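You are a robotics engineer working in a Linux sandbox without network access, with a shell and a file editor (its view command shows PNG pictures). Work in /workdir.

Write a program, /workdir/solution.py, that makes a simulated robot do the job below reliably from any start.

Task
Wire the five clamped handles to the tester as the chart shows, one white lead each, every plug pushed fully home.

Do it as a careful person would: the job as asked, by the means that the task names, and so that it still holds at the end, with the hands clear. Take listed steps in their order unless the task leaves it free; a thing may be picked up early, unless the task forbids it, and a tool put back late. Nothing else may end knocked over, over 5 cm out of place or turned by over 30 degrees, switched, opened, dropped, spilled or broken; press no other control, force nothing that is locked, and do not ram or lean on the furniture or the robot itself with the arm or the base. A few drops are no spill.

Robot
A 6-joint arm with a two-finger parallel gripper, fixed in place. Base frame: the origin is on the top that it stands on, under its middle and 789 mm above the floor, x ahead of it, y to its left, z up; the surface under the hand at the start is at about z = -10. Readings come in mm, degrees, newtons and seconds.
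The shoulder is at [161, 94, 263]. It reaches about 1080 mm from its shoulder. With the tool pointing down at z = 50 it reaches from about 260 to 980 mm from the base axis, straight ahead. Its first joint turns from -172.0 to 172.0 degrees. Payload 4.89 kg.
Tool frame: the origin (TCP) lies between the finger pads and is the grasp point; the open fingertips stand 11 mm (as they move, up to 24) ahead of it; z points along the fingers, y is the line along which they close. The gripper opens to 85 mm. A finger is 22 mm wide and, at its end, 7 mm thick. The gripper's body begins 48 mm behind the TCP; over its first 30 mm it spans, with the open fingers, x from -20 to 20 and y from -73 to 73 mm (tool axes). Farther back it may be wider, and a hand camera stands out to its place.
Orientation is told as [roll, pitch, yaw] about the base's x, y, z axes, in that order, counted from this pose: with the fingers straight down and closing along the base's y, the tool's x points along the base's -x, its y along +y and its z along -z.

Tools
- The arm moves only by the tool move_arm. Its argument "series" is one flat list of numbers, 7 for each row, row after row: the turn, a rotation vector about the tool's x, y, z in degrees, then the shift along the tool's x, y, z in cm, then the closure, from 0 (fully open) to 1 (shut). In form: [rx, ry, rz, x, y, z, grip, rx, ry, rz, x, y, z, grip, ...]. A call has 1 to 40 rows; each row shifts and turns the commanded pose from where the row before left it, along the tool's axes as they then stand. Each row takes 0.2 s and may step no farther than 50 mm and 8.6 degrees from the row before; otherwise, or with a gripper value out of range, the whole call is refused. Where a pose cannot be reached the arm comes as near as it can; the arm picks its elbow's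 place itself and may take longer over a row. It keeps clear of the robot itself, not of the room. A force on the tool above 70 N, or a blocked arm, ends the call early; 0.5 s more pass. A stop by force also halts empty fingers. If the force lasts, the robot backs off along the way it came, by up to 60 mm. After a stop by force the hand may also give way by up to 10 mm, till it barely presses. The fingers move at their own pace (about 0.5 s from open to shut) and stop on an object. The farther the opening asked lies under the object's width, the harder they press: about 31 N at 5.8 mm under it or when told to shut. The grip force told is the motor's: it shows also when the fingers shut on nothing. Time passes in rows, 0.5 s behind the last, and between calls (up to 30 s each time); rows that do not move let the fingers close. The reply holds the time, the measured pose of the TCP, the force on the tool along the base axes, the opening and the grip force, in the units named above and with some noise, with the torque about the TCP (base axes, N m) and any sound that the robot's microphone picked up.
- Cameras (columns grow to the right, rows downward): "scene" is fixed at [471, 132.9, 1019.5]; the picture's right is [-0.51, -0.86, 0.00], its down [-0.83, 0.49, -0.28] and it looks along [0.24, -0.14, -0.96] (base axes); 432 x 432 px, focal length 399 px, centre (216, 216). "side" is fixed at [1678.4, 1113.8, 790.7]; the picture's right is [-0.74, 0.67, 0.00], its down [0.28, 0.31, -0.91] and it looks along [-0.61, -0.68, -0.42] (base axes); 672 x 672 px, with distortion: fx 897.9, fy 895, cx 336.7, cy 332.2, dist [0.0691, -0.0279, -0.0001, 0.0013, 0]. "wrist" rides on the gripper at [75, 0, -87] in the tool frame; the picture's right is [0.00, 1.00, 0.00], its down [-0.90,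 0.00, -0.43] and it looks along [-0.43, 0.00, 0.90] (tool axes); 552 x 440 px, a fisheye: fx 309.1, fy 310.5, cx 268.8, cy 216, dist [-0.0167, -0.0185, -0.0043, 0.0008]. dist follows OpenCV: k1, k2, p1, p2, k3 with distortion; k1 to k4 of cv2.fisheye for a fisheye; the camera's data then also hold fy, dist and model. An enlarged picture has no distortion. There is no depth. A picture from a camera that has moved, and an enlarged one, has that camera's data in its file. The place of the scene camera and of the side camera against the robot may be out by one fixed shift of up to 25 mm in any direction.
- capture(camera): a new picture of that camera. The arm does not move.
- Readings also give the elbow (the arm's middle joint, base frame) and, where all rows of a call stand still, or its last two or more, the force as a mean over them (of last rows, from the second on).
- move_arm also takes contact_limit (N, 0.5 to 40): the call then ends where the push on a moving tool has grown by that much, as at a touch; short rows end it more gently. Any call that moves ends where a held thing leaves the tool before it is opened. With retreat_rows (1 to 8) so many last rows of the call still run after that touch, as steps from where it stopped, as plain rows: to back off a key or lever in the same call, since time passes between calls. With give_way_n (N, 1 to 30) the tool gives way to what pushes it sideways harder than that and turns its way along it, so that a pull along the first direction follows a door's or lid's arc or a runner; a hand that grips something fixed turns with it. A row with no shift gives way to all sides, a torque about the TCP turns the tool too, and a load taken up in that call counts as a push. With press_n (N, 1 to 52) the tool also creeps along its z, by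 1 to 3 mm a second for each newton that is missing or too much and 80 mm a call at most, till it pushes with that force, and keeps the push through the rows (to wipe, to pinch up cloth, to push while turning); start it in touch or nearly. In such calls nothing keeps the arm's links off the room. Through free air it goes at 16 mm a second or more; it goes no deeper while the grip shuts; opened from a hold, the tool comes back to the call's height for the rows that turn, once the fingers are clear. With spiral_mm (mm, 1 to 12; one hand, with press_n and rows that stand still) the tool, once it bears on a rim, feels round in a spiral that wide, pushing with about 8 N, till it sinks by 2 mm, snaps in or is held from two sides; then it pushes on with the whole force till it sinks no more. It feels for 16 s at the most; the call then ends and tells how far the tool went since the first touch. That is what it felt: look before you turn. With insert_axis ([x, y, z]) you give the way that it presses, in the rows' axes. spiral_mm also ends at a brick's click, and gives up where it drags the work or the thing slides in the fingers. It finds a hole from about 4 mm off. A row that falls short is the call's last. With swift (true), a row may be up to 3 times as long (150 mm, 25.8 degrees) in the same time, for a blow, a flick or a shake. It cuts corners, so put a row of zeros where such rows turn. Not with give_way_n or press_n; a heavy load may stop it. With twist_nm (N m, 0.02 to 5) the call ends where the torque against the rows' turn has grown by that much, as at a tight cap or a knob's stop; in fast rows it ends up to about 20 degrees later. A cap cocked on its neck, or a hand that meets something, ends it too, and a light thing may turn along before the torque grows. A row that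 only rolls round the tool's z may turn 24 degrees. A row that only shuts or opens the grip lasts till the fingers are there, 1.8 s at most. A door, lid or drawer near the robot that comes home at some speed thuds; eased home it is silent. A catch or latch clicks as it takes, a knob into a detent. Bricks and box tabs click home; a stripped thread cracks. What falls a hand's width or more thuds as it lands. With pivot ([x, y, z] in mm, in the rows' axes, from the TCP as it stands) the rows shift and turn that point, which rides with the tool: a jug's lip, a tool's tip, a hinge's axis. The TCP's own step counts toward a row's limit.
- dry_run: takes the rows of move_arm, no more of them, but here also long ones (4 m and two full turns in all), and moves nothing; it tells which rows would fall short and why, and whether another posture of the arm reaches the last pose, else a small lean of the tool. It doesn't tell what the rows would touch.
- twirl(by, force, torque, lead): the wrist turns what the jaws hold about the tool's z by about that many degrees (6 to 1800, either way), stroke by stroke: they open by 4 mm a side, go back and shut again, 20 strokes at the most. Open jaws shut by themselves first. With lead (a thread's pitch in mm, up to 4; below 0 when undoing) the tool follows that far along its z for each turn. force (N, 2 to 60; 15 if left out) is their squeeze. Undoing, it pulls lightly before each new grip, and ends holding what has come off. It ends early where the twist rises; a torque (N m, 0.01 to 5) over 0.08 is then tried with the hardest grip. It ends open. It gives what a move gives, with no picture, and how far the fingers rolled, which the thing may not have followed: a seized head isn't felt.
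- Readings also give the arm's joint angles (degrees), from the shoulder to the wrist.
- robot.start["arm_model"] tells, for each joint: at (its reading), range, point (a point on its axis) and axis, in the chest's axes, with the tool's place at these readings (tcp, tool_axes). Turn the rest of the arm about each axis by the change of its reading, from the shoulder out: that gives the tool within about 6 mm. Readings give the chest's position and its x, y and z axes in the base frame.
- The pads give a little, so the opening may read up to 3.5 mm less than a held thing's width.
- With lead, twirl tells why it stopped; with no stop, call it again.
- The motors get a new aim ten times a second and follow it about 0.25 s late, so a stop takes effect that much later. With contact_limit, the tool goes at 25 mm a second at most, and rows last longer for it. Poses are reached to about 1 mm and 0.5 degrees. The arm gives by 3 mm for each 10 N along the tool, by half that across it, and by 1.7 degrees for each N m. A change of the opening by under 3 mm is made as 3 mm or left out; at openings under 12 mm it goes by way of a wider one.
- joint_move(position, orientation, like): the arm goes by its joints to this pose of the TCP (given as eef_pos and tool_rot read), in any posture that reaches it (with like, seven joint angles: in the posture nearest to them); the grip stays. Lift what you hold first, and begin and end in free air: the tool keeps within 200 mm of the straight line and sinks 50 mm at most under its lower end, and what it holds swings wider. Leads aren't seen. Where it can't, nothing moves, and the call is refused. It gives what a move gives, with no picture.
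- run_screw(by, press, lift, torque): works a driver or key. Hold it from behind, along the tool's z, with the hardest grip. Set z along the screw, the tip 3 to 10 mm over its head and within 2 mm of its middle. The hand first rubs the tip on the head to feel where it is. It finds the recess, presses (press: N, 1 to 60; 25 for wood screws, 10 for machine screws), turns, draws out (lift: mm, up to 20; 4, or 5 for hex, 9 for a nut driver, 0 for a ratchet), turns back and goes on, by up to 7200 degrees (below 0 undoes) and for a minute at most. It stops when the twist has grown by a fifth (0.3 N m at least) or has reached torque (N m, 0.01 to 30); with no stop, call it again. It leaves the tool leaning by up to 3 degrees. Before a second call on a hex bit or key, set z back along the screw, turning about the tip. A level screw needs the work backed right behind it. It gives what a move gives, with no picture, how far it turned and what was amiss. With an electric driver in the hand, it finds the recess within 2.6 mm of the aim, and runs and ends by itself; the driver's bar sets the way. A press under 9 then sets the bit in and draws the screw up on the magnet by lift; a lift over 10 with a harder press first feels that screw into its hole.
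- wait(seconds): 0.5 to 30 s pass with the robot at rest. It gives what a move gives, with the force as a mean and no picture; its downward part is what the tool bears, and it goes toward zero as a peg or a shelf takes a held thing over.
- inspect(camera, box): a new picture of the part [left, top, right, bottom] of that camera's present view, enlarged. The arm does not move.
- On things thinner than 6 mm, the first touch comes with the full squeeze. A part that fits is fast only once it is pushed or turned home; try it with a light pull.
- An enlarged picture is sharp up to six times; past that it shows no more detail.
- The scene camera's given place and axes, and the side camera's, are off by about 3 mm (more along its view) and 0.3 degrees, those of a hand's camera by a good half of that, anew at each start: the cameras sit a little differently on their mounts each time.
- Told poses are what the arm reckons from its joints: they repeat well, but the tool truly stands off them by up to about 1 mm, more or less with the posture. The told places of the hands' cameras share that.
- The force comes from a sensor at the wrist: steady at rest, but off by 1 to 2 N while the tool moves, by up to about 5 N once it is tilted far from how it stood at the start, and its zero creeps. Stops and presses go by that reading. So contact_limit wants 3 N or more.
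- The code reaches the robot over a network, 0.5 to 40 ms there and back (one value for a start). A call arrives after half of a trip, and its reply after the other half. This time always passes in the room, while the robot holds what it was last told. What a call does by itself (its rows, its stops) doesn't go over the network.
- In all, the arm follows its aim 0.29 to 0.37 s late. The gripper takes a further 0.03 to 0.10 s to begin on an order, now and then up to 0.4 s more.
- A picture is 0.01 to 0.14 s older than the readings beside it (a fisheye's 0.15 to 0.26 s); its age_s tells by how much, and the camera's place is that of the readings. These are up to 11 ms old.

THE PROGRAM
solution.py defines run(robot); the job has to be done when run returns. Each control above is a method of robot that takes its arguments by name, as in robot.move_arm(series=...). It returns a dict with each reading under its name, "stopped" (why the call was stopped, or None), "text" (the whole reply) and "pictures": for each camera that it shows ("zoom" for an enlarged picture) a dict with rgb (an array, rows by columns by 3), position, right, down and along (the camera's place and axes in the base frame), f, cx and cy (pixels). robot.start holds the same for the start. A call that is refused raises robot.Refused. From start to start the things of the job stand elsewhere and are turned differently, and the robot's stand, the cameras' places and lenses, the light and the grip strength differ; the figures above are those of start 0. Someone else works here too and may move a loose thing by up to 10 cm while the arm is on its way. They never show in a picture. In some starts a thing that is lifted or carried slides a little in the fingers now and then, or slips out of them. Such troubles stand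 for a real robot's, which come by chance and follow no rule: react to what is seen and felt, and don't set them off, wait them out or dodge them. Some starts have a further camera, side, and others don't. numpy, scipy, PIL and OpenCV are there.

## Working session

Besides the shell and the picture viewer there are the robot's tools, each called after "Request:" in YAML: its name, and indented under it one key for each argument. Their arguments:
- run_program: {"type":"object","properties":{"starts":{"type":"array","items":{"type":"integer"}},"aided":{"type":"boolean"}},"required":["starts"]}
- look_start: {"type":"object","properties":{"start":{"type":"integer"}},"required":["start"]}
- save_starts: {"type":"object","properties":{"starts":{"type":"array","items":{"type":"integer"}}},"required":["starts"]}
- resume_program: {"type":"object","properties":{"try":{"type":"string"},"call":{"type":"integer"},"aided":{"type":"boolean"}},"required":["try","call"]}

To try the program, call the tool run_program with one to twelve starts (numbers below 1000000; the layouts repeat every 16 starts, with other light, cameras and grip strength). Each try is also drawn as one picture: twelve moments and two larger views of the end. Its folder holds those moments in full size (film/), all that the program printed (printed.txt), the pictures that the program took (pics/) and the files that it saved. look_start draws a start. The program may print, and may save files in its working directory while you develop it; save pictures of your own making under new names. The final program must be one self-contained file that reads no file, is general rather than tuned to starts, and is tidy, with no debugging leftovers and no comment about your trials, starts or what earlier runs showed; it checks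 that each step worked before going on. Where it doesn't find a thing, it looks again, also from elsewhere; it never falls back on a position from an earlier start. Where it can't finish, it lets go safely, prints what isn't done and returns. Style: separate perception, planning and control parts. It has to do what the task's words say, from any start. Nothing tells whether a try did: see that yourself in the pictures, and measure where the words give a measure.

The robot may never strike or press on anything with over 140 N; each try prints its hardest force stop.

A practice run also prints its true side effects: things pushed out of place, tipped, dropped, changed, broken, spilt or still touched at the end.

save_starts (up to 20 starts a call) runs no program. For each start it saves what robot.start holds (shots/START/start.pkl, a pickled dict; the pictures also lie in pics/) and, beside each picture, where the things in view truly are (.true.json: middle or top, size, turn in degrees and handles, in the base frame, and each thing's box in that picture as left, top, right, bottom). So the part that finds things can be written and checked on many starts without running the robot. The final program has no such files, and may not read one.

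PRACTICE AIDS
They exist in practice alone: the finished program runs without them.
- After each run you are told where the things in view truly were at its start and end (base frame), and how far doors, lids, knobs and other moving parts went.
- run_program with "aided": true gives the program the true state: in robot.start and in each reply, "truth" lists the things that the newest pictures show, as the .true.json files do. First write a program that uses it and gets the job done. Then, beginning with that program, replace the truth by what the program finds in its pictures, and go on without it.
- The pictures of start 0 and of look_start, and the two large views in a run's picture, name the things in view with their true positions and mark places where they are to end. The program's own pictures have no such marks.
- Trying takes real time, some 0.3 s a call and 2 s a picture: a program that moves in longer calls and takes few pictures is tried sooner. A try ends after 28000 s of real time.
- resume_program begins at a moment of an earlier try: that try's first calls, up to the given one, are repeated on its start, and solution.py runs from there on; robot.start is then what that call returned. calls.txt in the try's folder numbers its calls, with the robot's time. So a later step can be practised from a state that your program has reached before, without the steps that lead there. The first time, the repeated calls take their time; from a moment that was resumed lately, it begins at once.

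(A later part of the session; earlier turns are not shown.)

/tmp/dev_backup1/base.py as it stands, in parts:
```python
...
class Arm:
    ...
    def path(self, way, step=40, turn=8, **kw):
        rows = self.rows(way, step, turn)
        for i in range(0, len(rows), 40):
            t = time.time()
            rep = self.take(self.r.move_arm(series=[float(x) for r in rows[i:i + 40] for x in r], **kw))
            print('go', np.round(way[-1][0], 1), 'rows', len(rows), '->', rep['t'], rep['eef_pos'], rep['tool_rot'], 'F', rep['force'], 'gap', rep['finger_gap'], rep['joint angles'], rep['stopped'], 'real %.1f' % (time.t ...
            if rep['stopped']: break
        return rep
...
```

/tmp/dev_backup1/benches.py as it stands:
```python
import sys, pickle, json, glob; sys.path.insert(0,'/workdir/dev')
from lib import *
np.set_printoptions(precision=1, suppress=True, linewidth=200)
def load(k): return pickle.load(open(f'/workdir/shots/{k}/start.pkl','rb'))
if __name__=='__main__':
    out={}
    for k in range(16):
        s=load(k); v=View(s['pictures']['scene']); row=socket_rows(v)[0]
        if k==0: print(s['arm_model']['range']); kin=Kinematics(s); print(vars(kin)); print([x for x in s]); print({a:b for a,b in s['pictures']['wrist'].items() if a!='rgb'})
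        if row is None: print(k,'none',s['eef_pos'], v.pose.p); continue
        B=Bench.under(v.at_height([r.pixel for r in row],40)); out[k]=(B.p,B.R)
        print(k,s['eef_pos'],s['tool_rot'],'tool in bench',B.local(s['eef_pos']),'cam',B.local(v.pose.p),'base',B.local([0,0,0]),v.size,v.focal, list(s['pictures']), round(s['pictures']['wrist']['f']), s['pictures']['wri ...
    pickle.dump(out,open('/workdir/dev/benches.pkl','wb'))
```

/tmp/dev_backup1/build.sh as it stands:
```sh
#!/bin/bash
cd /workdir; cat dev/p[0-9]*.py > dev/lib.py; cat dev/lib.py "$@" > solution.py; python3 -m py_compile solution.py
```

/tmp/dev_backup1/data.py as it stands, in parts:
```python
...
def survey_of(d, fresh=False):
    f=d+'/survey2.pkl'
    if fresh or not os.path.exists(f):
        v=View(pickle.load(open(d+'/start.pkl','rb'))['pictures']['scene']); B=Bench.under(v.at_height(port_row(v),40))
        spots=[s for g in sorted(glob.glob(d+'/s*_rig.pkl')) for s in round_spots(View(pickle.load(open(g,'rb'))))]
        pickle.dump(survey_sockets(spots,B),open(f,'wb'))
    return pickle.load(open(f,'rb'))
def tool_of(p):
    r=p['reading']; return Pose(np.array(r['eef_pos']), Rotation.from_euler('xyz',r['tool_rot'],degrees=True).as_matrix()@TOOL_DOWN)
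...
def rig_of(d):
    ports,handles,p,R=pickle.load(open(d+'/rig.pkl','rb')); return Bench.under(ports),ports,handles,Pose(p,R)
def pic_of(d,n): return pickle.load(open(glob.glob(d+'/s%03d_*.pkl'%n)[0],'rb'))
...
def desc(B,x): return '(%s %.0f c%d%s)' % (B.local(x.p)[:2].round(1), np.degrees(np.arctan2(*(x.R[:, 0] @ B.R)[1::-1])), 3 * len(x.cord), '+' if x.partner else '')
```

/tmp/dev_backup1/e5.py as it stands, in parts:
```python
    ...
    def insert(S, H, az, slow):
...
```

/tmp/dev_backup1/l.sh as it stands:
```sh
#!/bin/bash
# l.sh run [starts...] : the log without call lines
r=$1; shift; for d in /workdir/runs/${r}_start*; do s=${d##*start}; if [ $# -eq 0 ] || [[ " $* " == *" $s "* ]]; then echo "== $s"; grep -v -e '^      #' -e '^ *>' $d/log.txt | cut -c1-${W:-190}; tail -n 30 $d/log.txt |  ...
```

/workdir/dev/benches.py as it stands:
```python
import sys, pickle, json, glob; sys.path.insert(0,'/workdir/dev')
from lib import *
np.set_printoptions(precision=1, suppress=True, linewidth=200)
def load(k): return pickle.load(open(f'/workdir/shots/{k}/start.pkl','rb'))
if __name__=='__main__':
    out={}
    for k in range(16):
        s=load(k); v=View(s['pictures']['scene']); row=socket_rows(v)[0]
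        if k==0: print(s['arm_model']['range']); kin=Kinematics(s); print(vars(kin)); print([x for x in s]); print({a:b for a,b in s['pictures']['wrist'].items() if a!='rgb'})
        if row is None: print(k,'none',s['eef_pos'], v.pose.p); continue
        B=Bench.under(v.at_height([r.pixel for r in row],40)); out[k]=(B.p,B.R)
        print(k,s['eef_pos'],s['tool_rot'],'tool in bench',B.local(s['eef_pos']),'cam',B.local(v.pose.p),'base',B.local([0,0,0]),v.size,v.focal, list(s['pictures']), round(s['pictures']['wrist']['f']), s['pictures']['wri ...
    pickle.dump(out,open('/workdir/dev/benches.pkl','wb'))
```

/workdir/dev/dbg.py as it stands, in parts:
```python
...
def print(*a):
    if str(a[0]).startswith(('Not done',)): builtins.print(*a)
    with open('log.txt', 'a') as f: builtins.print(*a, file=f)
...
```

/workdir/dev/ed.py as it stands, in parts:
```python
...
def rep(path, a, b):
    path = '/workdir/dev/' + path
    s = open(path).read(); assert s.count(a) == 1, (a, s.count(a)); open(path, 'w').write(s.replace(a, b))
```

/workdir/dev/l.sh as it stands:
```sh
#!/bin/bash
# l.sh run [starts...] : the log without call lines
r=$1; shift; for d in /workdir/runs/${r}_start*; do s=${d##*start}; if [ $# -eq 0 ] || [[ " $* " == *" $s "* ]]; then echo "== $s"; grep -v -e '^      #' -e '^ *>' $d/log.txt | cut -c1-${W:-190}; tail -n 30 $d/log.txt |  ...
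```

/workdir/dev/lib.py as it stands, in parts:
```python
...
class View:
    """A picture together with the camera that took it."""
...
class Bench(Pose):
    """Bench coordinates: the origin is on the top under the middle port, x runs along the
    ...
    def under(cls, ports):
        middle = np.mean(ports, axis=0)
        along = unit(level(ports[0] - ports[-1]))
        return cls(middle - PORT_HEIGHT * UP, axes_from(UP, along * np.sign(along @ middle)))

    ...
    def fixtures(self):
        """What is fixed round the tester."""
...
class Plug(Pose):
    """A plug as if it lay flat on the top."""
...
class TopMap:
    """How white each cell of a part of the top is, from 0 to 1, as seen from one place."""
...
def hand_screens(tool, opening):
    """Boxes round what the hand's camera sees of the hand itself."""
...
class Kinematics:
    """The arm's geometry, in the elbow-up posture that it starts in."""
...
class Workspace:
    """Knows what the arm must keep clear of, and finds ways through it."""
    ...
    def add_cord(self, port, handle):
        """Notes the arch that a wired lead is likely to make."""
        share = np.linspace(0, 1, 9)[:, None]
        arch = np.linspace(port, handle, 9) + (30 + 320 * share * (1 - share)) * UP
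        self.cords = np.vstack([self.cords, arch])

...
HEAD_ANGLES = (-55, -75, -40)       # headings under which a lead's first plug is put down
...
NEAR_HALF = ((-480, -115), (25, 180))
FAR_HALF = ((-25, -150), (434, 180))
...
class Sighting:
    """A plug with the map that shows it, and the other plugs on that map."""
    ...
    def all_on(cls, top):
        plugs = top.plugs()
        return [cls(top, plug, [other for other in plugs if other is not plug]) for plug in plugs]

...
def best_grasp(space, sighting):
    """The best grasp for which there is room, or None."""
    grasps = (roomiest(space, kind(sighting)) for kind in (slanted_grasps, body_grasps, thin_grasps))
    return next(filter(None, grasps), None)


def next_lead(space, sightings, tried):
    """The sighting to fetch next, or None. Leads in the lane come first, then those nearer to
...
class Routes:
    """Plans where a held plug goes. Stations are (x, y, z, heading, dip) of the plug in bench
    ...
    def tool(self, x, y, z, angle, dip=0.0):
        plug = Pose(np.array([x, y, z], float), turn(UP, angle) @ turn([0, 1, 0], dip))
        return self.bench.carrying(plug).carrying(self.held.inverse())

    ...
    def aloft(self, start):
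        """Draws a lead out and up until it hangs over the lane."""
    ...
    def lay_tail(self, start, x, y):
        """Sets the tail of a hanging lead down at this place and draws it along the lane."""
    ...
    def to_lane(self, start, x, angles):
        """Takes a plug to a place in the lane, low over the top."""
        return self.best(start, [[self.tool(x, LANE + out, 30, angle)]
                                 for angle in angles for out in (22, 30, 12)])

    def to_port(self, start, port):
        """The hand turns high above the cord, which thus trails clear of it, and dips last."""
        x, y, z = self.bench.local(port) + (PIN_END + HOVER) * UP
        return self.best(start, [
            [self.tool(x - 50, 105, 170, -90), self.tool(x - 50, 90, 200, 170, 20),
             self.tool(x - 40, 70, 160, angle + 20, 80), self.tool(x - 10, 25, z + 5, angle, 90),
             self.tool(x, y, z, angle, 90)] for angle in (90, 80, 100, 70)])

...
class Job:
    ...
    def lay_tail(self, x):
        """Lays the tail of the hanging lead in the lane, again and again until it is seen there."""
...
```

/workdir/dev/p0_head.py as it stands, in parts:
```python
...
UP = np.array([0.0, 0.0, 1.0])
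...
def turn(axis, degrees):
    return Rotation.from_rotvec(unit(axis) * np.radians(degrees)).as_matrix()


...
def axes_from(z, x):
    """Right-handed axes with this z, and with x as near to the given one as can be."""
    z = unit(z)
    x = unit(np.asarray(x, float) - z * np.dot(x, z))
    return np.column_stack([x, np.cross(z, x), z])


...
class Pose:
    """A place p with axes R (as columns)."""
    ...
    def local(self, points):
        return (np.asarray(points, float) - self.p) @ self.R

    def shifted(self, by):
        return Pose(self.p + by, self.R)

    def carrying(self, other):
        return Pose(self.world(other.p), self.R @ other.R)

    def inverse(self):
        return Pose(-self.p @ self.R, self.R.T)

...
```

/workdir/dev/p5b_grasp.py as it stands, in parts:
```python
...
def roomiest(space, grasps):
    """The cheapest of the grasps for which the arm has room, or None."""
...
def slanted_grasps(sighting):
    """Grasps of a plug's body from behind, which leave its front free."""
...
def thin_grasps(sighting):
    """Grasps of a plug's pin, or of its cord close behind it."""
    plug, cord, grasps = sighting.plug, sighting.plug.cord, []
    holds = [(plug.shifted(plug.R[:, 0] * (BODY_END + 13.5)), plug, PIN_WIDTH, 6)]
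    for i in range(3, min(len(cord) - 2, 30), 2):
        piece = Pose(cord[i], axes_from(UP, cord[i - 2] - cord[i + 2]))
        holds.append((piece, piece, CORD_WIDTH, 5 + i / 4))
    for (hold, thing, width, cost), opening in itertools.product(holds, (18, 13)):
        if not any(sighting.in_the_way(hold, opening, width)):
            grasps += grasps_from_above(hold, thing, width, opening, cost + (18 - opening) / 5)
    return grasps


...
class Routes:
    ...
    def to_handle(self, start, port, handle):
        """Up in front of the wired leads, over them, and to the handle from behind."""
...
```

```bash
cd /workdir && cat > /tmp/t6.py <<'E'
import sys; sys.path.insert(0,'/workdir/dev')
from data import *
def held_of(g):
    held, flat = g.tool.inverse().carrying(g.thing), np.array([1.0, 0.0, 1.0])
    return Pose(held.p * flat, axes_from(held.R[:, 2] * flat, held.R[:, 0] * flat))
for k in map(int, sys.argv[1:]):
    d=f'/workdir/runs/009_start{k}'; S=survey_of(d); B=Bench.under(S.ports); W=Workspace(Kinematics(load(k-16)),B); out=[]; al=[]
    t=time.time()
    for tag,area in (('far', FAR_HALF), ('near', NEAR_HALF)):
        p=pickle.load(open(glob.glob(d+f'/s*_{tag}.pkl')[0],'rb'))
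        M=TopMap([View(p,S.correction)],B,area,1.0,B.fixtures()+hand_screens(tool_of(p),26)); P=Sighting.all_on(M); al+=P
        for q in P:
            g=best_grasp(W,q)
            if not g: out.append('NONE%s'%(B.local(q.plug.p)[:2].round())); continue
            R=Routes(W,held_of(g)); a=R.aloft(g.tool.shifted(25*UP)); o=[a]
            for x,h,port in ((-340,-50,4),(-100,150,0)):
                b=a and R.lay_tail(a[-1],x,95); c=b and (R.to_port(b[-1],S.ports[port]) if g.slanted else R.to_lane(b[-1],h,HEAD_ANGLES)); o+=[b,c]
            out.append(('S' if g.slanted else 'w%d'%g.width)+':%.0f'%g.cost+('' if all(o) else ''.join('y' if r else '-' for r in o)))
    t1=time.time(); n=next_lead(W,al,[])
    print(k,' '.join(out),'->',desc(B,n.plug),round(t1-t,1),round(time.time()-t1,1))
E
python3 /tmp/t6.py 16 18 19 20 21 & python3 /tmp/t6.py 22 23 25 26 27; wait
```

```text
22 w12:3 w12:0 w12:0 w12:0 S:2 NONE[417.  78.] w12:0 w12:0 w12:1 w12:3 -> ([-350.5  114.1] 44 c102) 3.6 1.6
23 S:1 w12:0 S:4 w12:13 w12:3 w12:6 w12:0 w12:2 w12:2 w12:2 -> ([-248.    38.8] 54 c162) 3.4 1.1
25 S:0 S:0 w12:3 w12:1 w12:1 NONE[393.  88.] w12:3 w12:0 w12:1 w12:2 -> ([-316.4   60. ] 114 c165) 3.3 1.2
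26 S:2 S:2 w12:1 S:1 S:1 S:2 w5:6 w5:6 w12:1 w12:0 -> ([108.5 118.5] 111 c354+) 3.1 0.6
27 S:3 S:3 w12:2 S:3 w12:1 NONE[421.  94.] w12:3 w12:0 S:4 S:1 -> ([-327.9  -21.1] 111 c69) 3.3 1.0
16 w12:0 w12:0 S:2 w12:4 w12:5 w12:6 w12:0 w12:1 w12:0 w12:0 -> ([-265.7  119.2] 45 c348+) 3.5 1.2
18 S:3 S:1 w12:1 w12:4 w12:2 w5:7 w12:0 w12:3 w12:3 S:3 -> ([-274.8  115.7] 111 c354+) 3.3 1.0
19 w12:0 w12:2 w5:6 w4:6 NONE[403.  21.] w12:9 w12:0 w12:7 w12:4 w12:2 -> ([-310.8  107.5] 132 c354+) 3.1 1.2
20 w4:13 w5:6 S:3 w12:1 w12:5 NONE[411.  56.] S:1 w12:2 w12:0 w12:4 -> ([-337.8  -26.4] 88 c63) 3.3 1.1
21 w12:2 w12:0 w12:5 NONE[402.  78.] w12:8 w12:0 w12:0 w12:3 w12:1 -> ([121.4 153.8] 119 c399) 3.4 1.5
```

```bash
cd /workdir/dev && python3 - <<'E'
from ed import *
rep('p5b_grasp.py', 'range(3, min(len(cord) - 2, 30), 2)', 'range(3, min(len(cord) - 2, 60), 3)')
E
./build.sh dev/dbg.py; cat > /tmp/t10.py <<'E'
import sys; sys.path.insert(0,'/workdir/dev')
from data import *
class Free(Sighting):
    def in_the_way(s,*a): return False, False
for k in map(int, sys.argv[1:]):
    d=f'/workdir/runs/009_start{k}'; S=survey_of(d); B=Bench.under(S.ports); W=Workspace(Kinematics(load(k-16)),B); out=[]
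    H=S.handles[[1,3,0,4,2]]
    for port,handle in zip(S.ports,H):
        u=B.local(port)[0]; o=''
        for x,angs,fn in ((min(u+70,150),(-75,-55,-35,-15),lambda R,s:R.to_port(s,port)),(u-170,(-120,-150,180,150),lambda R,s:R.to_handle(s,port,handle))):
            for a in angs:
                q=B.carrying(Pose(np.array([x,117,6.]),turn(UP,a))); g=roomiest(W,slanted_grasps(Free(None,Plug(q.p,q.R),[])))
                if not g: o+='x'; continue
                held, flat = g.tool.inverse().carrying(g.thing), np.array([1.0, 0.0, 1.0])
                R=Routes(W,Pose(held.p * flat, axes_from(held.R[:, 2] * flat, held.R[:, 0] * flat)))
                o+=str(int(round(R.droop/5))%10) if fn(R,g.tool.shifted(25*UP)) else '-'
            o+=' '
        W.add_cord(port,handle); out.append(o)
    print(k,'| '.join(out))
E
python3 /tmp/t10.py 16 18 19 20 21 & python3 /tmp/t10.py 22 23 25 26 27; wait
```

```text
16 9999 9998 | 9999 9998 | 9999 9996 | 9999 9997 | 9999 9998 
18 9999 9998 | 9999 9998 | 9999 9986 | 9999 9997 | 9999 9997 
19 9999 9998 | 9999 9998 | 9999 9996 | 999x 9997 | 999x 9998 
20 9999 9998 | 9999 9998 | 9999 9996 | 9999 9997 | 999x 9998 
21 9997 9998 | 9997 9998 | 9999 9996 | 9999 9997 | 9999 9998 
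22 9999 9998 | 9999 9998 | 9999 9996 | 9990 9997 | 999x 9998 
23 9999 9998 | 9999 9998 | 9999 9986 | 9999 9997 | 9999 9997 
25 9999 9998 | 9999 9998 | 9999 9976 | 9999 9997 | 9999 9997 
26 9997 9998 | 9997 9998 | 9998 9996 | 9998 9997 | 9999 9998 
27 9999 9998 | 9999 9998 | 9999 9996 | 9990 9997 | 999x 9998 
```

Request:
run_program:
  starts: [32,33,36,39]
  aided: true

```text
start 32: the program ran to its end; ended at 604 s after 339 calls; force stops 0; side effects: none; picture: runs/016_start32/film.png
truly, at the start (base frame, mm): white lead middle [1053.0, 20.0, -7.0]; white plug middle [1012.0, 134.0, -3.0], turned -154.0 degrees; white plug middle [1017.0, 99.0, -3.0], turned -172.0 degrees; white lead middle [1014.0, -43.0, -7.0]; white plug middle [1001.0, 72.0, -3.0], turned -172.0 degrees; white plug middle [922.0, 7.0, -3.0], turned -109.0 degrees; white lead middle [919.0, 2.0, -5.0]; white plug middle [908.0, 120.0, -3.0], turned -149.0 degrees; white plug middle [836.0, 71.0, -3.0], turned -169.0 degrees; white lead middle [442.0, -88.0, -7.0]; white plug middle [467.0, 3.0, -3.0], turned -145.0 degrees; white plug middle [409.0, 10.0, -3.0], turned -174.0 degrees; white lead middle [338.0, 11.0, -6.0]; white plug middle [452.0, 50.0, -3.0], turned 119.0 degrees; white plug middle [392.0, 81.0, -3.0], turned 133.0 degrees
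truly, at the end (base frame, mm): white lead middle [1053.0, 20.0, -7.0]; white plug middle [1012.0, 134.0, -3.0], turned -154.0 degrees; white plug middle [1017.0, 99.0, -3.0], turned -172.0 degrees; white lead middle [1014.0, -43.0, -7.0]; white plug middle [1001.0, 72.0, -3.0], turned -172.0 degrees; white plug middle [922.0, 7.0, -3.0], turned -109.0 degrees; white lead middle [919.0, 2.0, -5.0]; white plug middle [908.0, 120.0, -3.0], turned -149.0 degrees; white plug middle [836.0, 71.0, -3.0], turned -169.0 degrees; white lead middle [675.0, 9.0, 42.0]; white plug middle [519.0, 31.0, -1.0], turned -86.0 degrees; white plug middle [725.0, -16.0, 53.0], turned -174.0 degrees; white lead middle [769.0, -38.0, 125.0]; white plug middle [732.0, -116.0, 184.0], turned -176.0 degrees; white plug middle [785.0, -11.0, 56.0], turned -176.0 degrees
Not done: ports [2, 3, 4, 5] are not wired, because a lead could not be wired in spite of several attempts.

start 33: the program ran to its end; ended at 1246 s after 601 calls; force stops 0; side effects: none; picture: runs/016_start33/film.png
truly, at the start (base frame, mm): white lead middle [681.0, -787.0, -3.0]; white plug middle [772.0, -755.0, 0.0], turned 137.0 degrees; white plug middle [762.0, -701.0, 0.0], turned 138.0 degrees; white lead middle [632.0, -687.0, -2.0]; white plug middle [741.0, -642.0, 0.0], turned 103.0 degrees; white plug middle [693.0, -612.0, 0.0], turned 122.0 degrees; white lead middle [569.0, -684.0, -1.0]; white plug middle [632.0, -631.0, 1.0], turned 118.0 degrees; white plug middle [658.0, -609.0, 0.0], turned 117.0 degrees; white lead middle [238.0, -373.0, -3.0]; white plug middle [329.0, -309.0, 0.0], turned 122.0 degrees; white plug middle [287.0, -303.0, 0.0], turned 148.0 degrees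; white lead middle [107.0, -369.0, -4.0]; white plug middle [183.0, -322.0, 0.0], turned 145.0 degrees; white plug middle [174.0, -266.0, 0.0], turned 121.0 degrees
truly, at the end (base frame, mm): white lead middle [376.0, -505.0, 148.0]; white plug middle [349.0, -573.0, 187.0], turned -47.0 degrees; white plug middle [342.0, -415.0, 56.0], turned 133.0 degrees; white lead middle [304.0, -473.0, 130.0]; white plug middle [267.0, -486.0, 187.0], turned 153.0 degrees; white plug middle [383.0, -459.0, 56.0], turned -4.0 degrees; white lead middle [464.0, -566.0, 163.0]; white plug middle [432.0, -660.0, 187.0], turned -137.0 degrees; white plug middle [424.0, -503.0, 57.0], turned 133.0 degrees; white lead middle [422.0, -538.0, 153.0]; white plug middle [308.0, -529.0, 187.0], turned -47.0 degrees; white plug middle [465.0, -547.0, 56.0], turned 134.0 degrees; white lead middle [490.0, -581.0, 166.0]; white plug middle [390.0, -617.0, 187.0], turned -45.0 degrees; white plug middle [505.0, -591.0, 56.0], turned 133.0 degrees

start 36: the program ran to its end; ended at 2234 s after 1260 calls; force stops 0; side effects: bi lead1 a on the floor; bi lead1 b on the floor; picture: runs/016_start36/film.png
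truly, at the start (base frame, mm): white lead middle [1044.0, -83.0, 3.0]; white plug middle [1075.0, 22.0, 6.0], turned 172.0 degrees; white plug middle [1036.0, 23.0, 6.0], turned 174.0 degrees; white lead middle [1002.0, -68.0, 3.0]; white plug middle [994.0, 40.0, 6.0], turned -170.0 degrees; white plug middle [956.0, 30.0, 6.0], turned -164.0 degrees; white lead middle [853.0, -45.0, 2.0]; white plug middle [868.0, 43.0, 6.0], turned 153.0 degrees; white plug middle [868.0, 64.0, 6.0], turned 136.0 degrees; white lead middle [416.0, -65.0, 2.0]; white plug middle [458.0, -3.0, 6.0], turned -137.0 degrees; white plug middle [407.0, 59.0, 6.0], turned -174.0 degrees; white lead middle [351.0, -206.0, 2.0]; white plug middle [431.0, -144.0, 6.0], turned 107.0 degrees; white plug middle [331.0, -85.0, 6.0], turned -180.0 degrees
truly, at the end (base frame, mm): white lead middle [281.0, 125.0, -768.0]; white plug middle [252.0, 167.0, -770.0], turned -114.0 degrees; white plug middle [287.0, 90.0, -774.0], turned 11.0 degrees; white lead middle [610.0, -72.0, 186.0]; white plug middle [608.0, -51.0, 62.0], turned 2.0 degrees; white plug middle [552.0, -154.0, 193.0], turned 110.0 degrees; white lead middle [756.0, -98.0, 141.0]; white plug middle [668.0, -48.0, 62.0], turned 0.0 degrees; white plug middle [791.0, -146.0, 193.0], turned 92.0 degrees; white lead middle [708.0, -122.0, 162.0]; white plug middle [612.0, -152.0, 193.0], turned 2.0 degrees; white plug middle [728.0, -47.0, 62.0], turned -178.0 degrees; white lead middle [799.0, -108.0, 149.0]; white plug middle [788.0, -45.0, 62.0], turned 4.0 degrees; white plug middle [731.0, -148.0, 193.0], turned -177.0 degrees
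Not done: ports [5] are not wired, because a lead could not be wired in spite of several attempts.

start 39: the program ran to its end; ended at 1218 s after 592 calls; force stops 0; side effects: none; picture: runs/016_start39/film.png
truly, at the start (base frame, mm): white lead middle [1062.0, -9.0, -6.0]; white plug middle [1061.0, 95.0, -3.0], turned -155.0 degrees; white plug middle [1041.0, 83.0, -4.0], turned -165.0 degrees; white lead middle [970.0, 78.0, -7.0]; white plug middle [1031.0, 176.0, -4.0], turned 168.0 degrees; white plug middle [981.0, 178.0, -4.0], turned 156.0 degrees; white lead middle [942.0, 104.0, -4.0]; white plug middle [888.0, 200.0, -4.0], turned -127.0 degrees; white plug middle [835.0, 147.0, -4.0], turned -127.0 degrees; white lead middle [373.0, -9.0, -7.0]; white plug middle [450.0, 68.0, -4.0], turned 145.0 degrees; white plug middle [417.0, 90.0, -4.0], turned 146.0 degrees; white lead middle [443.0, 91.0, -1.0]; white plug middle [399.0, 195.0, -4.0], turned 167.0 degrees; white plug middle [382.0, 140.0, -4.0], turned -109.0 degrees
truly, at the end (base frame, mm): white lead middle [628.0, 32.0, 146.0]; white plug middle [669.0, -42.0, 184.0], turned 3.0 degrees; white plug middle [546.0, 54.0, 53.0], turned -177.0 degrees; white lead middle [622.0, 17.0, 153.0]; white plug middle [550.0, -47.0, 183.0], turned -68.0 degrees; white plug middle [606.0, 56.0, 52.0], turned -178.0 degrees; white lead middle [736.0, 46.0, 143.0]; white plug middle [789.0, -35.0, 184.0], turned 8.0 degrees; white plug middle [665.0, 58.0, 53.0], turned -177.0 degrees; white lead middle [797.0, 43.0, 159.0]; white plug middle [730.0, -40.0, 184.0], turned 5.0 degrees; white plug middle [785.0, 63.0, 52.0], turned -180.0 degrees; white lead middle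 [675.0, 52.0, 165.0]; white plug middle [610.0, -45.0, 183.0], turned 2.0 degrees; white plug middle [726.0, 61.0, 52.0], turned -177.0 degrees
```

```bash
cd /workdir; for s in 32 33 36 39; do echo == $s; grep -e SETBACK -e 'is wired' runs/016_start$s/log.txt | cut -c1-170 | uniq -c | cut -c5-; done
```

```text
== 32
  1  !!SETBACK connect_handle @78 the arm was stopped: stopped in row 19: the force on the tool changed by as much as was asked; the commanded pose now lies on the row's line
  1 Port 1 is wired.
  1   !!SETBACK pick @153 there is no room to grasp the lead
  1   !!SETBACK pick @160 there is no room to grasp the lead
  1   !!SETBACK pick @167 there is no room to grasp the lead
  1   !!SETBACK pick @174 there is no room to grasp the lead
  1   !!SETBACK pick @225 there is no room to grasp the lead
  1   !!SETBACK pick @235 there is no room to grasp the lead
  1   !!SETBACK pick @245 there is no room to grasp the lead
  1   !!SETBACK pick @255 there is no room to grasp the lead
  1   !!SETBACK pick @300 there is no room to grasp the lead
  1   !!SETBACK pick @310 there is no room to grasp the lead
  1   !!SETBACK pick @320 there is no room to grasp the lead
  1   !!SETBACK pick @330 there is no room to grasp the lead
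  1 !!SETBACK wire @334 a lead could not be wired in spite of several attempts
== 33
  1 Port 1 is wired.
  1 Port 2 is wired.
  1 Port 3 is wired.
  1   !!SETBACK plug_in @430 the plug did not snap home
  1 Port 4 is wired.
  1 Port 5 is wired.
== 36
  1   !!SETBACK plug_in @141 the plug did not snap home
  1    !!SETBACK pick @219 a plug does not lie where it was expected
  1   !!SETBACK plug_in @262 the plug did not snap home
  1 Port 1 is wired.
  1 Port 2 is wired.
  1 Port 3 is wired.
  1 Port 4 is wired.
  1   !!SETBACK plug_in @667 the plug did not snap home
  1   !!SETBACK plug_in @771 the plug did not snap home
  1   !!SETBACK plug_in @885 the plug did not snap home
  1   !!SETBACK plug_in @998 the plug did not snap home
  1   !!SETBACK plug_in @1103 the plug did not snap home
  1   !!SETBACK lay_tail @1142 the lead's tail would not lie in the lane
  1   !!SETBACK pick @1163 a plug does not lie where it was expected
  1  !!SETBACK pick_loose_lead @1179 no loose lead within reach was found
  1   !!SETBACK pick @1197 a plug does not lie where it was expected
  1   !!SETBACK pick @1215 a plug does not lie where it was expected
  1   !!SETBACK pick @1233 a plug does not lie where it was expected
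  1   !!SETBACK pick @1251 a plug does not lie where it was expected
  1 !!SETBACK wire @1255 a lead could not be wired in spite of several attempts
== 39
  1 Port 1 is wired.
  1 Port 2 is wired.
  1 Port 3 is wired.
  1   !!SETBACK plug_in @462 the plug did not snap home
  1 Port 4 is wired.
  1 Port 5 is wired.
```

```bash
cd /workdir && W=150 dev/l.sh 016 32 | head -70
```

```text
== 32
<survey @11 (. [[784.9 -11.6  39.5]
 [724.5 -15.3  39.8]
 [664.1 -19.   40. ]
 [603.7 -22.7  40.2]
 [543.4 -26.4  40.4]] [[ 731.1 -117.9  172.6]
 [ 610.4 -125.2  173. ]
 [ 791.5 -114.2  172.3]
 [ 550.1 -128.9  173.2]
 [ 670.7 -121.6  172.8]]) [  60.8  -60.1  121.4 -120.6    0.3] [-1.2 -0.5  0.1] 
  <look_over @14 (P(259,8 h157 c351+) P(175,77 h97 c354+) P(252,122 h118 c354+) P(342,68 h95 c351+) P(358,130 h113 c351+) P(359,94 h94 c351+))  
  <look_over @17 (P(-208,80 h26 c243) P(-267,115 h40 c354+) P(-195,31 h121 c84) P(-254,44 h92 c177))  
  <next_lead @17 P(-267,115 h40 c354+)  cpu1.2
   <nose_up @20 1.07 TRUE [ 3.2 -0.1  1. ] tilt 90 
   <close_on @25  move(-268,114 h40 z[ 0.  0. -1.] w12 o26 c0 cost0.0) Pose([-0.3 -0.  19.3] 91.1) 
  <lay_tail @30  x-165 tail [-183.3  121.5] 
   <nose_up @37 0.00 TRUE [ 2.7 -0.1  3. ] tilt 79 
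    <nose_up @40 -12.39 TRUE [0.4 0.8 3. ] tilt 79 
    <close_on @45  SLANT(123,109 h-32 z[ 0.5 -0.3 -0.8] w12 o26 c0 cost0.2) Pose([ 0.1  0.  23.7] 42.8) 
   <plug_advance @48 (-0.20 0.67) TRUE [ 0.4 -0.5  0.8] tilt 2 
   <push_home @61 True tip [5.3 0.3 0.3] 
  <look_over @68 (P(-31,127 h162 c126) P(-200,33 h120 c36) P(178,78 h97 c87) P(-248,44 h79 c33) P(191,-69 h-43 c27))  
 <find_free_end @68 P(-31,127 h162 c126)  
   <nose_up @71 -8.58 TRUE [ 0.3 -1.   2. ] tilt 82 
   <close_on @76  SLANT(-30,125 h161 z[-0.5  0.2 -0.8] w12 o26 c0 cost0.1) Pose([ 0.2 -0.  24.3] 46.1) 
 !!SETBACK connect_handle @78 the arm was stopped: stopped in row 19: the force on the tool changed by as much as was asked; the commanded pose now li
Trying again: the arm was stopped: stopped in row 19: the force on the tool changed by as much as was asked; the commanded pose now lies on the row's 
  <look_over @86 (P(-38,128 h-160 c6) P(-200,33 h120 c33) P(178,78 h97 c87) P(-247,44 h79 c33))  
 <find_free_end @86 P(-38,128 h-160 c6)  
   <nose_up @89 0.15 TRUE [-0.2 -0.7  2. ] tilt 90 
   <close_on @94  SLANT(-36,127 h-160 z[-0.7 -0.2 -0.7] w12 o26 c0 cost0.0) Pose([-2.6 -0.  26.1] 45.2) 
   <plug_advance @97 (2.60 0.60) TRUE [2.6 0.6 2.5] tilt 3 
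   <push_home @107 True tip [10.5  0.2 -5. ] 
Port 1 is wired.
  <look_over @114 (P(175,77 h97 c354+) P(259,8 h157 c351+) P(251,122 h118 c354+) P(342,68 h94 c351+) P(358,130 h113 c351+) P(359,94 h94 c351+))  
  <look_over @117 (P(-243,43 h79 c177) P(-195,32 h120 c84))  
  <next_lead @117 P(-243,43 h79 c177)  
   <nose_up @120 -2.08 TRUE [ 1.4 -0.1  1. ] tilt 90 
   <close_on @125  SLANT(-243,44 h79 z[ 0.2  0.5 -0.9] w12 o26 c0 cost3.0) Pose([-0.4 -0.  27. ] 58.2) 
  <lay_tail @130  x-165 tail [-175.6  119.3] 
   <plug_advance @132 (0.20 0.53) TRUE [ 1.7 -0.2  2.2] tilt 4 
   <push_home @146 True tip [ 7.4 -1.   0.7] 
  <look_over @153 (P(-89,67 h173 c141) P(122,-52 h-103 c3))  
 <find_free_end @153 P(-89,67 h173 c141)  
  !!SETBACK pick @153 there is no room to grasp the lead
Trying again: there is no room to grasp the lead.
  <look_over @160 (P(-89,66 h173 c141) P(123,-52 h-103 c3))  
 <find_free_end @160 P(-89,66 h173 c141)  
  !!SETBACK pick @160 there is no room to grasp the lead
Trying again: there is no room to grasp the lead.
  <look_over @167 (P(-89,66 h173 c141) P(122,-52 h-107 c3))  
 <find_free_end @167 P(-89,66 h173 c141)  
  !!SETBACK pick @167 there is no room to grasp the lead
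Trying again: there is no room to grasp the lead.
  <look_over @174 (P(-89,67 h173 c144) P(122,-52 h-102 c3))  
 <find_free_end @174 P(-89,67 h173 c144)  
  !!SETBACK pick @174 there is no room to grasp the lead
Trying again: there is no room to grasp the lead.
  <lay_tail @192  x-165 tail [-178.6   97.5] 
   <plug_advance @194 (-0.00 0.55) TRUE [ 0.5 -0.9  1.1] tilt 1 
   <push_home @215 True tip [ 6.2  0.8 -3.6] 
  <look_over @222 (P(-137,61 h177 c156))  
 <find_free_end @222 P(-137,61 h177 c156)  
   <nose_up @225 -9.22 TRUE [1.3 0.9 3. ] tilt 77 
  !!SETBACK pick @225 there is no room to grasp the lead
Trying again: there is no room to grasp the lead.
  <look_over @232 (P(-136,61 h178 c156))  
 <find_free_end @232 P(-136,61 h178 c156)  
   <nose_up @235 -9.77 TRUE [1.  1.1 3. ] tilt 77 
  !!SETBACK pick @235 there is no room to grasp the lead
```

```bash
cd /workdir && sed -n '/plug_advance @48/,/look_over @68/p' runs/016_start32/log.txt | cut -c7-190; grep -h push_home runs/016_start*/log.txt | cut -c4-60 | paste - - - ; grep -h heard runs/016_start*/log.txt | sed 's/.*heard/heard/' | sort | uniq -c
```

```text
ug_advance @48 (-0.20 0.67) TRUE [ 0.4 -0.5  0.8] tilt 2 
#49 t86.6 r113 n3  [120.8  15.7  92.4] F [-0.6 -1.1  0.8] g 12.1 J6 88.8
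#50 t87.9 r115 n3  [121.1  16.3  93.1] F [-0.7 -0.9 -0.1] g 12.1 J6 88.8
#51 t89.6 r118 n9 4.0 [121.5  16.   88.3] F [ 0.2 -1.4  0.9] g 12.1 J6 88.8 stopped in row 6: touch
#52 t97.8 r133 n2  [121.5  17.   83.1] F [-0.5 -1.1  0. ] g 12.1 J6 90.5 the tool went since the first touch: [0.0, 1.3, -4.5] stopped in row 2: it sank and bears again, or is held fro
ind_socket @52 [-0.6 -0.9 -0.1]  
#53 t99.2 r134 n4  [121.5  17.   83.1] F [-2.4  2.4  6.3] g 12.1 J6 90.6
#54 t100.5 r135 n3  [121.6  17.   83.1] F [-3.5  2.1  8.5] g 12.1 J6 90.7
#55 t101.8 r137 n3  [121.4  17.   82.8] F [-1.8  3.2 11.9] g 12.1 J6 90.6
#56 t103.0 r138 n3  [121.3  16.8  82. ] F [-2.3  2.9 13.7] g 12.1 J6 90.6
#57 t104.3 r141 n3  [121.2  17.   81.4] F [-3.7  2.8 17.3] g 12.1 J6 90.7
#58 t105.6 r142 n3  [121.1  17.1  81.2] F [-3.1  0.7 21.1] g 12.1 J6 90.9
#59 t106.9 r143 n3  [121.   17.2  81.1] F [-1.7  1.7 22.9] g 12.1 J6 90.8
#60 t108.1 r145 n3  [121.1  16.5  80.6] F [-4.5  2.4 26.7] g 12.1 J6 90.9 heard: snap
#61 t109.6 r147 n4  [120.8  16.7  81.9] F [-0.6  1.8  2.1] g 12.1 J6 90.7
sh_home @61 True tip [5.3 0.3 0.3] 
#62 t110.7 r148 n1  [120.8  15.   80.5] F [-0.6 -0.8  0.3] g 26.0 J6 90.7
#63 t112.2 r149 n4  [121.7  80.6 115.6] F [-1.  -1.7  0.4] g 26.0 J6 97.8
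ug_in @63 (Pose([783.7   5.1  71.9] 134.9) Pose([ 0.   0.  23.5] 42.8))  
nect_port @65 (Pose([783.7   5.1  71.9] 134.9) Pose([ 0.   0.  23.5] 42.8))  
#66 t115.3 r152 n11  [-19.3  10.4 310.7] F [-0.3 -0.2  0.3] g 26.0 J6 69.4
k_over @68 (P(-31,127 h162 c126) P(-200,33 h120 c36) P(178,78 h97 c87) P(-248,44 h79 c33) P(191,-69 h-43 c27))  
<push_home @61 True tip [5.3 0.3 0.3] 	<push_home @107 True tip [10.5  0.2 -5. ] 	<push_home @146 True tip [ 7.4 -1.   0.7] 
<push_home @215 True tip [ 6.2  0.8 -3.6] 	<push_home @290 True tip [ 6.9 -0.4 -4.1] 	<push_home @63 True tip [9.2 1.7 0.6] 
<push_home @115 True tip [ 9.3 -0.1 -1.2] 	<push_home @175 True tip [9.6 0.  0.4] 	<push_home @207 True tip [ 9.3 -1.1 -2.2] 
<push_home @260 True tip [8.9 1.5 1.8] 	<push_home @306 True tip [ 8.8 -0.   0.1] 	<push_home @421 False tip [ 9.1  2.5 -1.6] 
<push_home @471 True tip [ 9.3  1.7 -2.3] 	<push_home @506 True tip [ 9.5 -1.4 -1.4] 	<push_home @558 True tip [9.1 2.  1.6] 
<push_home @594 True tip [ 9.5 -0.4  0.1] 	<push_home @134 False tip [8.2 2.  5.6] 	<push_home @191 True tip [ 8.3  0.5 -0.8] 
<push_home @255 False tip [15.1 -0.4 -0.4] 	<push_home @295 True tip [10.5 -0.7  0.8] 	<push_home @334 True tip [ 8.1  0.8 -1.1] 
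<push_home @369 True tip [10.4 -0.4 -0.4] 	<push_home @421 True tip [9.1 1.4 1.7] 	<push_home @451 True tip [ 9.6 -0.5  0.1] 
<push_home @504 True tip [ 9.3  0.6 -0.7] 	<push_home @550 True tip [ 9.3 -0.4  0.1] 	<push_home @660 False tip [7.3 1.3 6.8] 
<push_home @763 False tip [7.4 1.3 7.3] 	<push_home @879 False tip [12.8  0.9 -2.1] 	<push_home @991 False tip [ 3.7  2.8 10.3] 
<push_home @1096 False tip [13.3  1.4 -3.3] 	<push_home @71 True tip [ 8.3  3.  -2.5] 	<push_home @135 True tip [13.  -1.3 -3.3] 
<push_home @198 True tip [ 8.2  1.3 -1.9] 	<push_home @248 True tip [11.   0.2 -2.1] 	<push_home @320 True tip [11.7  1.8 -1.5] 
<push_home @357 True tip [10.3 -2.6 -1. ] 	<push_home @402 True tip [ 6.5  0.  -2.4] 	<push_home @457 False tip [14.9 -1.8 12.8] 
<push_home @495 True tip [10.6  1.4 -4.1] 	<push_home @554 True tip [ 6.2 -0.6 -2.7] 	<push_home @585 True tip [ 9.  -1.2 -2.5] 
     13 heard: pop
     38 heard: snap
      6 heard: snap stopped in row 2: it sank and bears again, or is held from two sides
      1 heard: thud
      1 heard: thud, thud
```

```bash
cd /workdir && cat > dev/tr.py <<'E'
# tr.py run_dir n... : true plugs (bench coords) in those pictures
from data import *
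d='/workdir/runs/'+sys.argv[1]; B,ports,handles,c=rig_of(d); np.set_printoptions(precision=1,suppress=True)
for n in sys.argv[2:]:
    p=pic_of(d,int(n)); print(n,' '.join('%s t%s'%(B.local(t['centre']),t.get('tilt')) for t in p['truth'] or [] if t['name']=='white plug'))
E
python3 dev/tr.py 016_start32 64 65 68 79 110 149 218 293; python3 -c "
import pickle,glob
p=pickle.load(open(glob.glob('/workdir/runs/016_start32/s110*pkl')[0],'rb'))
for t in p['truth']:
    if t['name']!='white lead' and t['centre'][2]>20: print(t)
"; grep -e '#7[78] ' -e '#8[1-4] ' runs/016_start32/log.txt | cut -c7-130
```

```text
64 [356.6 131.4   7. ] t90 [359.4  96.2   7. ] t90 [341.8  70.2   7. ] t90 [259.   10.2   7. ] t90 [251.9 123.8   7. ] t90 [177.   79.3   7. ] t90 [-195.4   34.     7. ] t89 [-242.8   44.9    7. ] t90 [-29.5 126.    8. ] t82 [121.1   0.6  65. ] t1
65 [356.6 131.4   7. ] t90 [359.4  96.2   7. ] t90 [341.8  70.2   7. ] t90 [259.   10.2   7. ] t90 [251.9 123.8   7. ] t90 [177.   79.3   7. ] t90 [-195.4   34.     7. ] t89 [-242.8   44.9    7. ] t90 [-29.5 126.    8. ] t82 [121.1   0.6  65. ] t1
68 [356.6 131.4   7. ] t90 [359.4  96.2   7. ] t90 [341.8  70.2   7. ] t90 [259.   10.2   7. ] t90 [251.9 123.8   7. ] t90 [177.   79.3   7. ] t90 [-195.4   34.     7. ] t89 [-242.8   44.9    7. ] t90 [-29.5 126.    8. ] t82 [121.1   0.6  65. ] t1
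79 [356.6 131.4   7. ] t90 [359.4  96.2   7. ] t90 [341.8  70.2   7. ] t90 [259.   10.2   7. ] t90 [251.9 123.8   7. ] t90 [177.   79.3   7. ] t90 [-195.4   34.     7. ] t89 [-242.8   44.9    7. ] t90 [ 89.7  -5.5 320. ] t49 [120.1  -0.4  65. ] t5
110 [356.6 131.4   7. ] t90 [359.4  96.2   7. ] t90 [341.8  70.2   7. ] t90 [259.   10.2   7. ] t90 [251.9 123.8   7. ] t90 [177.   79.3   7. ] t90 [-195.4   34.     7. ] t89 [-242.8   44.9    7. ] t90 [  61.8 -101.   194. ] t2 [121.1   0.6  66. ] t1
149 [356.6 131.4   7. ] t90 [359.4  96.2   7. ] t90 [341.8  70.2   7. ] t90 [259.   10.2   7. ] t90 [251.9 123.8   7. ] t90 [177.   79.3   7. ] t90 [-89.2  66.5  10. ] t74 [62.1  1.2 63. ] t4 [  61.8 -101.   194. ] t2 [121.1   0.6  66. ] t1
218 [356.6 131.4   7. ] t90 [359.4  96.2   7. ] t90 [341.8  70.2   7. ] t90 [259.   10.2   7. ] t90 [251.9 123.8   7. ] t90 [177.   79.3   7. ] t90 [-135.7   60.4    9. ] t77 [60.9 -0.8 64. ] t5 [  61.8 -101.   194. ] t1 [121.1   0.6  66. ] t1
293 [356.6 131.4   7. ] t90 [359.4  96.2   7. ] t90 [341.8  70.2   7. ] t90 [259.   10.2   7. ] t90 [251.9 123.8   7. ] t90 [177.   79.3   7. ] t90 [-141.8   58.7    9. ] t79 [60.9 -0.8 63. ] t4 [  61.8 -101.   194. ] t1 [121.1   0.6  66. ] t1
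{'name': 'white plug', 'centre': [732.0, -116.0, 184.0], 'size': [12.0, 12.0, 42.0], 'yaw': -176.0, 'tilt': 2, 'foot_top_z': [162.0, 205.0]}
{'name': 'white plug', 'centre': [785.0, -11.0, 56.0], 'size': [12.0, 12.0, 42.0], 'yaw': -176.0, 'tilt': 1, 'foot_top_z': [34.0, 77.0]}
#77 t127.1 r163 n2  [-16.5 120.5  51.6] F [-0.8  1.1 -0.6] g 12.1 J6 7.6
#78 t142.1 r194 n31 10.0 [ 89.4  -4.5 343.4] F [ 0.2 -0.6 -5.8] g 12.1 J6 -104.3 stopped in row 19: touch
#81 t147.0 r206 n21  [-16.2 121.8  40.8] F [-0.8  0.4 -0.4] g 12.1 J6 7.7
#82 t148.1 r207 n1  [-16.2 121.8  40.8] F [-0.5  0.7 -0.1] g 26.0 J6 7.8
#83 t149.3 r208 n3  [ -3.1 117.1  75.7] F [-0.8  0.5 -0.7] g 26.0 J6 7.6
#84 t152.6 r210 n12  [-19.2  11.2 311. ] F [-0.  -0.5 -0.7] g 26.0 J6 69.4
```

```bash
cd /workdir && cat > dev/ins.py <<'E'
# ins.py RUN [starts]: per insertion: touch height vs final, then (sunk since touch, Fz) per call
import sys,re,glob
for f in sorted(glob.glob('/workdir/runs/%s_start*/log.txt'%sys.argv[1])):
    s=f.split('start')[1].split('/')[0]
    if sys.argv[2:] and s not in sys.argv[2:]: continue
    print('==',s); on=False
    for l in open(f):
        if '<plug_advance' in l: on=True; out=[re.sub(r'\s+',' ',l.split('advance')[1]).strip()]; z0=None
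        elif on and l.startswith('      #'):
            v=re.findall(r'\[([^\]]*)\]',l); z=float(v[0].split()[2]); F=float(v[1].split()[2])
            if 'row' in l and l.rstrip().endswith('touch'): z0=z; out.append('|')
            elif z0 is not None: out.append('%.1f/%.0f%s'%(z0-z,F,'*' if 'snap' in l else '!' if 'pop' in l else ''))
        elif on and ('<push_home' in l or 'SETBACK' in l):
            on=False; print(' '.join(out if len(out)<18 else out[:14]+['...']+out[-3:]), re.sub(r'\s+',' ',l.split('@')[1]).strip())
E
python3 dev/ins.py 016 32 33 39
```

```text
== 32
@48 (-0.20 0.67) TRUE [ 0.4 -0.5 0.8] tilt 2 | 5.2/0 5.2/6 5.2/8 5.5/12 6.3/14 6.9/17 7.1/21 7.2/23 7.7/27* 6.4/2 61 True tip [5.3 0.3 0.3]
@97 (2.60 0.60) TRUE [2.6 0.6 2.5] tilt 3 | 6.7/2 6.7/9 6.7/11 8.2/12 10.1/12* 10.2/15 10.3/21 10.3/1 107 True tip [10.5 0.2 -5. ]
@132 (0.20 0.53) TRUE [ 1.7 -0.2 2.2] tilt 4 | 8.1/2 8.1/5 8.2/9 8.4/12 8.5/17 9.6/15 10.9/16* 11.1/18 11.2/23 11.2/0 146 True tip [ 7.4 -1. 0.7]
@194 (-0.00 0.55) TRUE [ 0.5 -0.9 1.1] tilt 1 | 5.6/6 5.3/-7 4.8/-6 -7.9/-1 -5.2/-0 | 3.6/0 3.6/6 3.7/10 3.8/12 4.0/16 4.0/19 ... 6.3/23 7.0/26* 7.0/0 215 True tip [ 6.2 0.8 -3.6]
@275 (0.30 0.51) TRUE [ 1.3 -0.4 3.8] tilt 7 | 5.2/1 5.2/6 5.3/10 6.0/12 6.7/14 6.9/17 7.7/17 9.4/18* 9.7/19 10.6/23 10.6/0 290 True tip [ 6.9 -0.4 -4.1]
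== 33
@48 (-0.40 0.66) TRUE [-0.8 -0.4 -0.8] tilt 6 | 3.1/2 3.1/9 3.1/11 3.2/15 3.3/19 3.4/22 4.0/24 4.1/27 5.4/28 5.5/32 5.5/36 8.8/32* 8.9/3 63 True tip [9.2 1.7 0.6]
@97 (-0.10 0.67) TRUE [-1.3 0.2 1.7] tilt 0 | 3.6/8 3.3/-10 2.8/-12 -9.4/-2 -6.3/-2 | 3.4/-0 3.5/4 3.5/9 3.9/13 4.2/16 4.7/18 ... 9.5/16* 9.6/21 9.6/-1 115 True tip [ 9.3 -0.1 -1.2]
@156 (-1.00 0.62) TRUE [-2.1 0.6 -0.1] tilt 1 | 3.6/9 3.4/-6 3.4/-6 -9.5/2 -6.2/1 | 4.1/3 4.1/10 4.2/13 4.2/15 4.3/20 5.9/21 ... 6.1/30 9.6/26* 10.0/2 175 True tip [9.6 0. 0.4]
@193 (4.30 0.66) TRUE [ 3.7 -0.1 2.9] tilt 0 | 2.3/-2 2.3/4 2.8/9 3.2/12 3.6/16 4.1/20 4.3/23 7.6/19 9.0/19* 9.0/-2 207 True tip [ 9.3 -1.1 -2.2]
@245 (-0.40 0.62) TRUE [-1.4 -0.4 0.1] tilt 1 | 3.6/3 3.6/9 3.7/12 3.8/16 3.9/18 5.1/21 5.1/24 5.4/29 7.4/26 8.7/27* 8.7/3 260 True tip [8.9 1.5 1.8]
@281 (1.80 0.60) TRUE [ 1.4 -0.1 0.6] tilt 8 | 2.6/10 2.4/-5 2.4/-7 -7.5/-3 -5.7/-2 | 3.8/6 3.8/-7 4.1/-5 -7.7/-3 -5.3/-2 | ... 6.8/23 9.3/19* 9.4/-2 306 True tip [ 8.8 -0. 0.1]
@344 (-0.20 0.64) TRUE [-1.3 0.5 0.2] tilt 1 | 3.4/3 3.4/8 3.5/12 3.6/17 4.5/22 4.6/26 5.6/24 5.7/30 5.8/33 5.8/38 6.0/42 7.6/40 ... 7.5/49 7.6/51 7.6/2 421 False tip [ 9.1 2.5 -1.6]
@458 (-0.50 0.47) TRUE [-0.8 0.1 2.8] tilt 0 | 4.9/2 4.9/10 5.0/13 5.1/18 5.2/21 5.8/26 6.9/25 6.9/28 7.1/33 10.5/26* 10.6/3 471 True tip [ 9.3 1.7 -2.3]
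@493 (1.00 0.60) TRUE [-0.7 -0.5 1.3] tilt 3 | 1.0/-2 1.1/6 2.7/9 2.8/12 3.5/16 4.3/19 4.3/24 8.0/18* 8.5/-6 506 True tip [ 9.5 -1.4 -1.4]
@544 (-0.00 0.61) TRUE [-0.5 -0.5 -0.1] tilt 1 | 2.8/2 2.8/8 2.9/13 3.2/18 3.6/20 3.9/24 4.1/27 5.1/30 7.9/27* 8.3/-1 558 True tip [9.1 2. 1.6]
@576 (0.20 0.60) TRUE [-1.2 -0.1 0.4] tilt 1 | 3.1/6 2.9/-14 2.4/-16 -10.2/-3 -7.0/-2 | 3.9/-1 4.0/6 4.0/8 4.2/13 4.8/16 5.5/19 ... 8.5/21 10.0/23* 10.0/-2 594 True tip [ 9.5 -0.4 0.1]
== 39
@49 (0.50 0.64) TRUE [1.5 0.7 0.8] tilt 3 | 2.6/7 2.5/-1 2.4/-2 -5.1/-1 -4.4/-1 | 1.6/-0 1.6/6 1.8/8 2.4/12 3.5/12 4.0/17 ... 5.6/34 9.8/29* 9.8/-1 71 True tip [ 8.3 3. -2.5]
@108 (0.20 0.55) TRUE [1.6 0.2 0.1] tilt 1 | 4.1/11 3.8/-1 3.1/-2 -6.0/2 -5.8/1 | 2.6/2 2.7/10 2.7/15 2.7/17 3.3/22 3.5/26 ... 10.9/47 12.5/48* 12.6/3 135 True tip [13. -1.3 -3.3]
@175 (0.50 0.64) TRUE [ 0.8 0.8 -0. ] tilt 2 | 4.0/8 3.9/-4 3.6/-4 3.1/-19 -10.8/-1 | 4.1/0 4.1/4 4.2/9 4.3/12 4.4/15 5.0/19 ... 7.3/35 10.5/31* 10.5/-1 198 True tip [ 8.2 1.3 -1.9]
@235 (1.10 0.55) TRUE [ 1.9 -0.6 1.8] tilt 4 | 4.0/3 4.1/9 4.1/15 4.2/20 5.6/22 5.7/28 5.8/32 8.1/29 10.2/29* 10.3/3 248 True tip [11. 0.2 -2.1]
@269 (0.20 0.58) TRUE [ 2.1 0.7 -0.5] tilt 1 | 3.9/-1 4.0/5 4.1/11 4.2/13 4.3/18 4.4/21 6.1/21 6.2/26 6.2/29 6.4/35 6.5/39 6.6/42 ... 10.7/40 11.5/44* 11.3/-0 320 True tip [11.7 1.8 -1.5]
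@338 (0.70 0.69) TRUE [ 1.6 -0.5 0.8] tilt 1 | 1.1/4 1.1/8 1.6/12 2.5/14 3.4/16 3.4/21 4.0/22 4.1/26 5.3/28 5.7/28 5.8/34 6.0/39 6.0/42 9.7/38* 9.7/3 357 True tip [10.3 -2.6 -1. ]
@379 (1.20 0.60) TRUE [2.6 0. 1.1] tilt 4 | 3.7/6 3.6/-3 3.3/-3 2.7/-23 -10.0/-2 | 4.2/1 4.2/6 4.3/9 4.5/15 4.6/17 5.2/18 ... 7.1/36 10.2/29* 10.2/-1 402 True tip [ 6.5 0. -2.4]
@420 (0.40 0.64) TRUE [1.2 0.1 0.6] tilt 1 | 2.4/8 -1.9/2 -2.7/2 -6.2/2 -6.1/2 | 3.0/11 -0.9/2 -1.1/2 -6.3/2 -6.0/2 | ... 11.3/40 11.6/46 11.6/2 457 False tip [14.9 -1.8 12.8]
@482 (1.10 0.62) TRUE [ 1.2 -0.3 1.9] tilt 3 | 2.6/3 2.7/9 2.7/15 2.8/21 4.3/23 4.4/27 6.4/26 9.7/23* 9.7/3 495 True tip [10.6 1.4 -4.1]
@533 (-0.40 0.67) TRUE [1. 0.3 1.4] tilt 1 | 3.7/8 3.7/-0 3.3/-5 -4.6/-2 -3.2/-1 | 2.8/-1 2.8/8 2.8/11 3.3/16 3.3/21 5.1/22 ... 5.2/33 8.1/30* 8.4/0 554 True tip [ 6.2 -0.6 -2.7]
@572 (0.40 0.56) TRUE [ 2.1 -0.9 1.1] tilt 4 | 2.3/2 2.4/11 2.9/15 3.0/19 4.2/21 4.3/24 5.5/27 5.5/32 5.6/35 8.6/32* 9.4/4 585 True tip [ 9. -1.2 -2.5]
```

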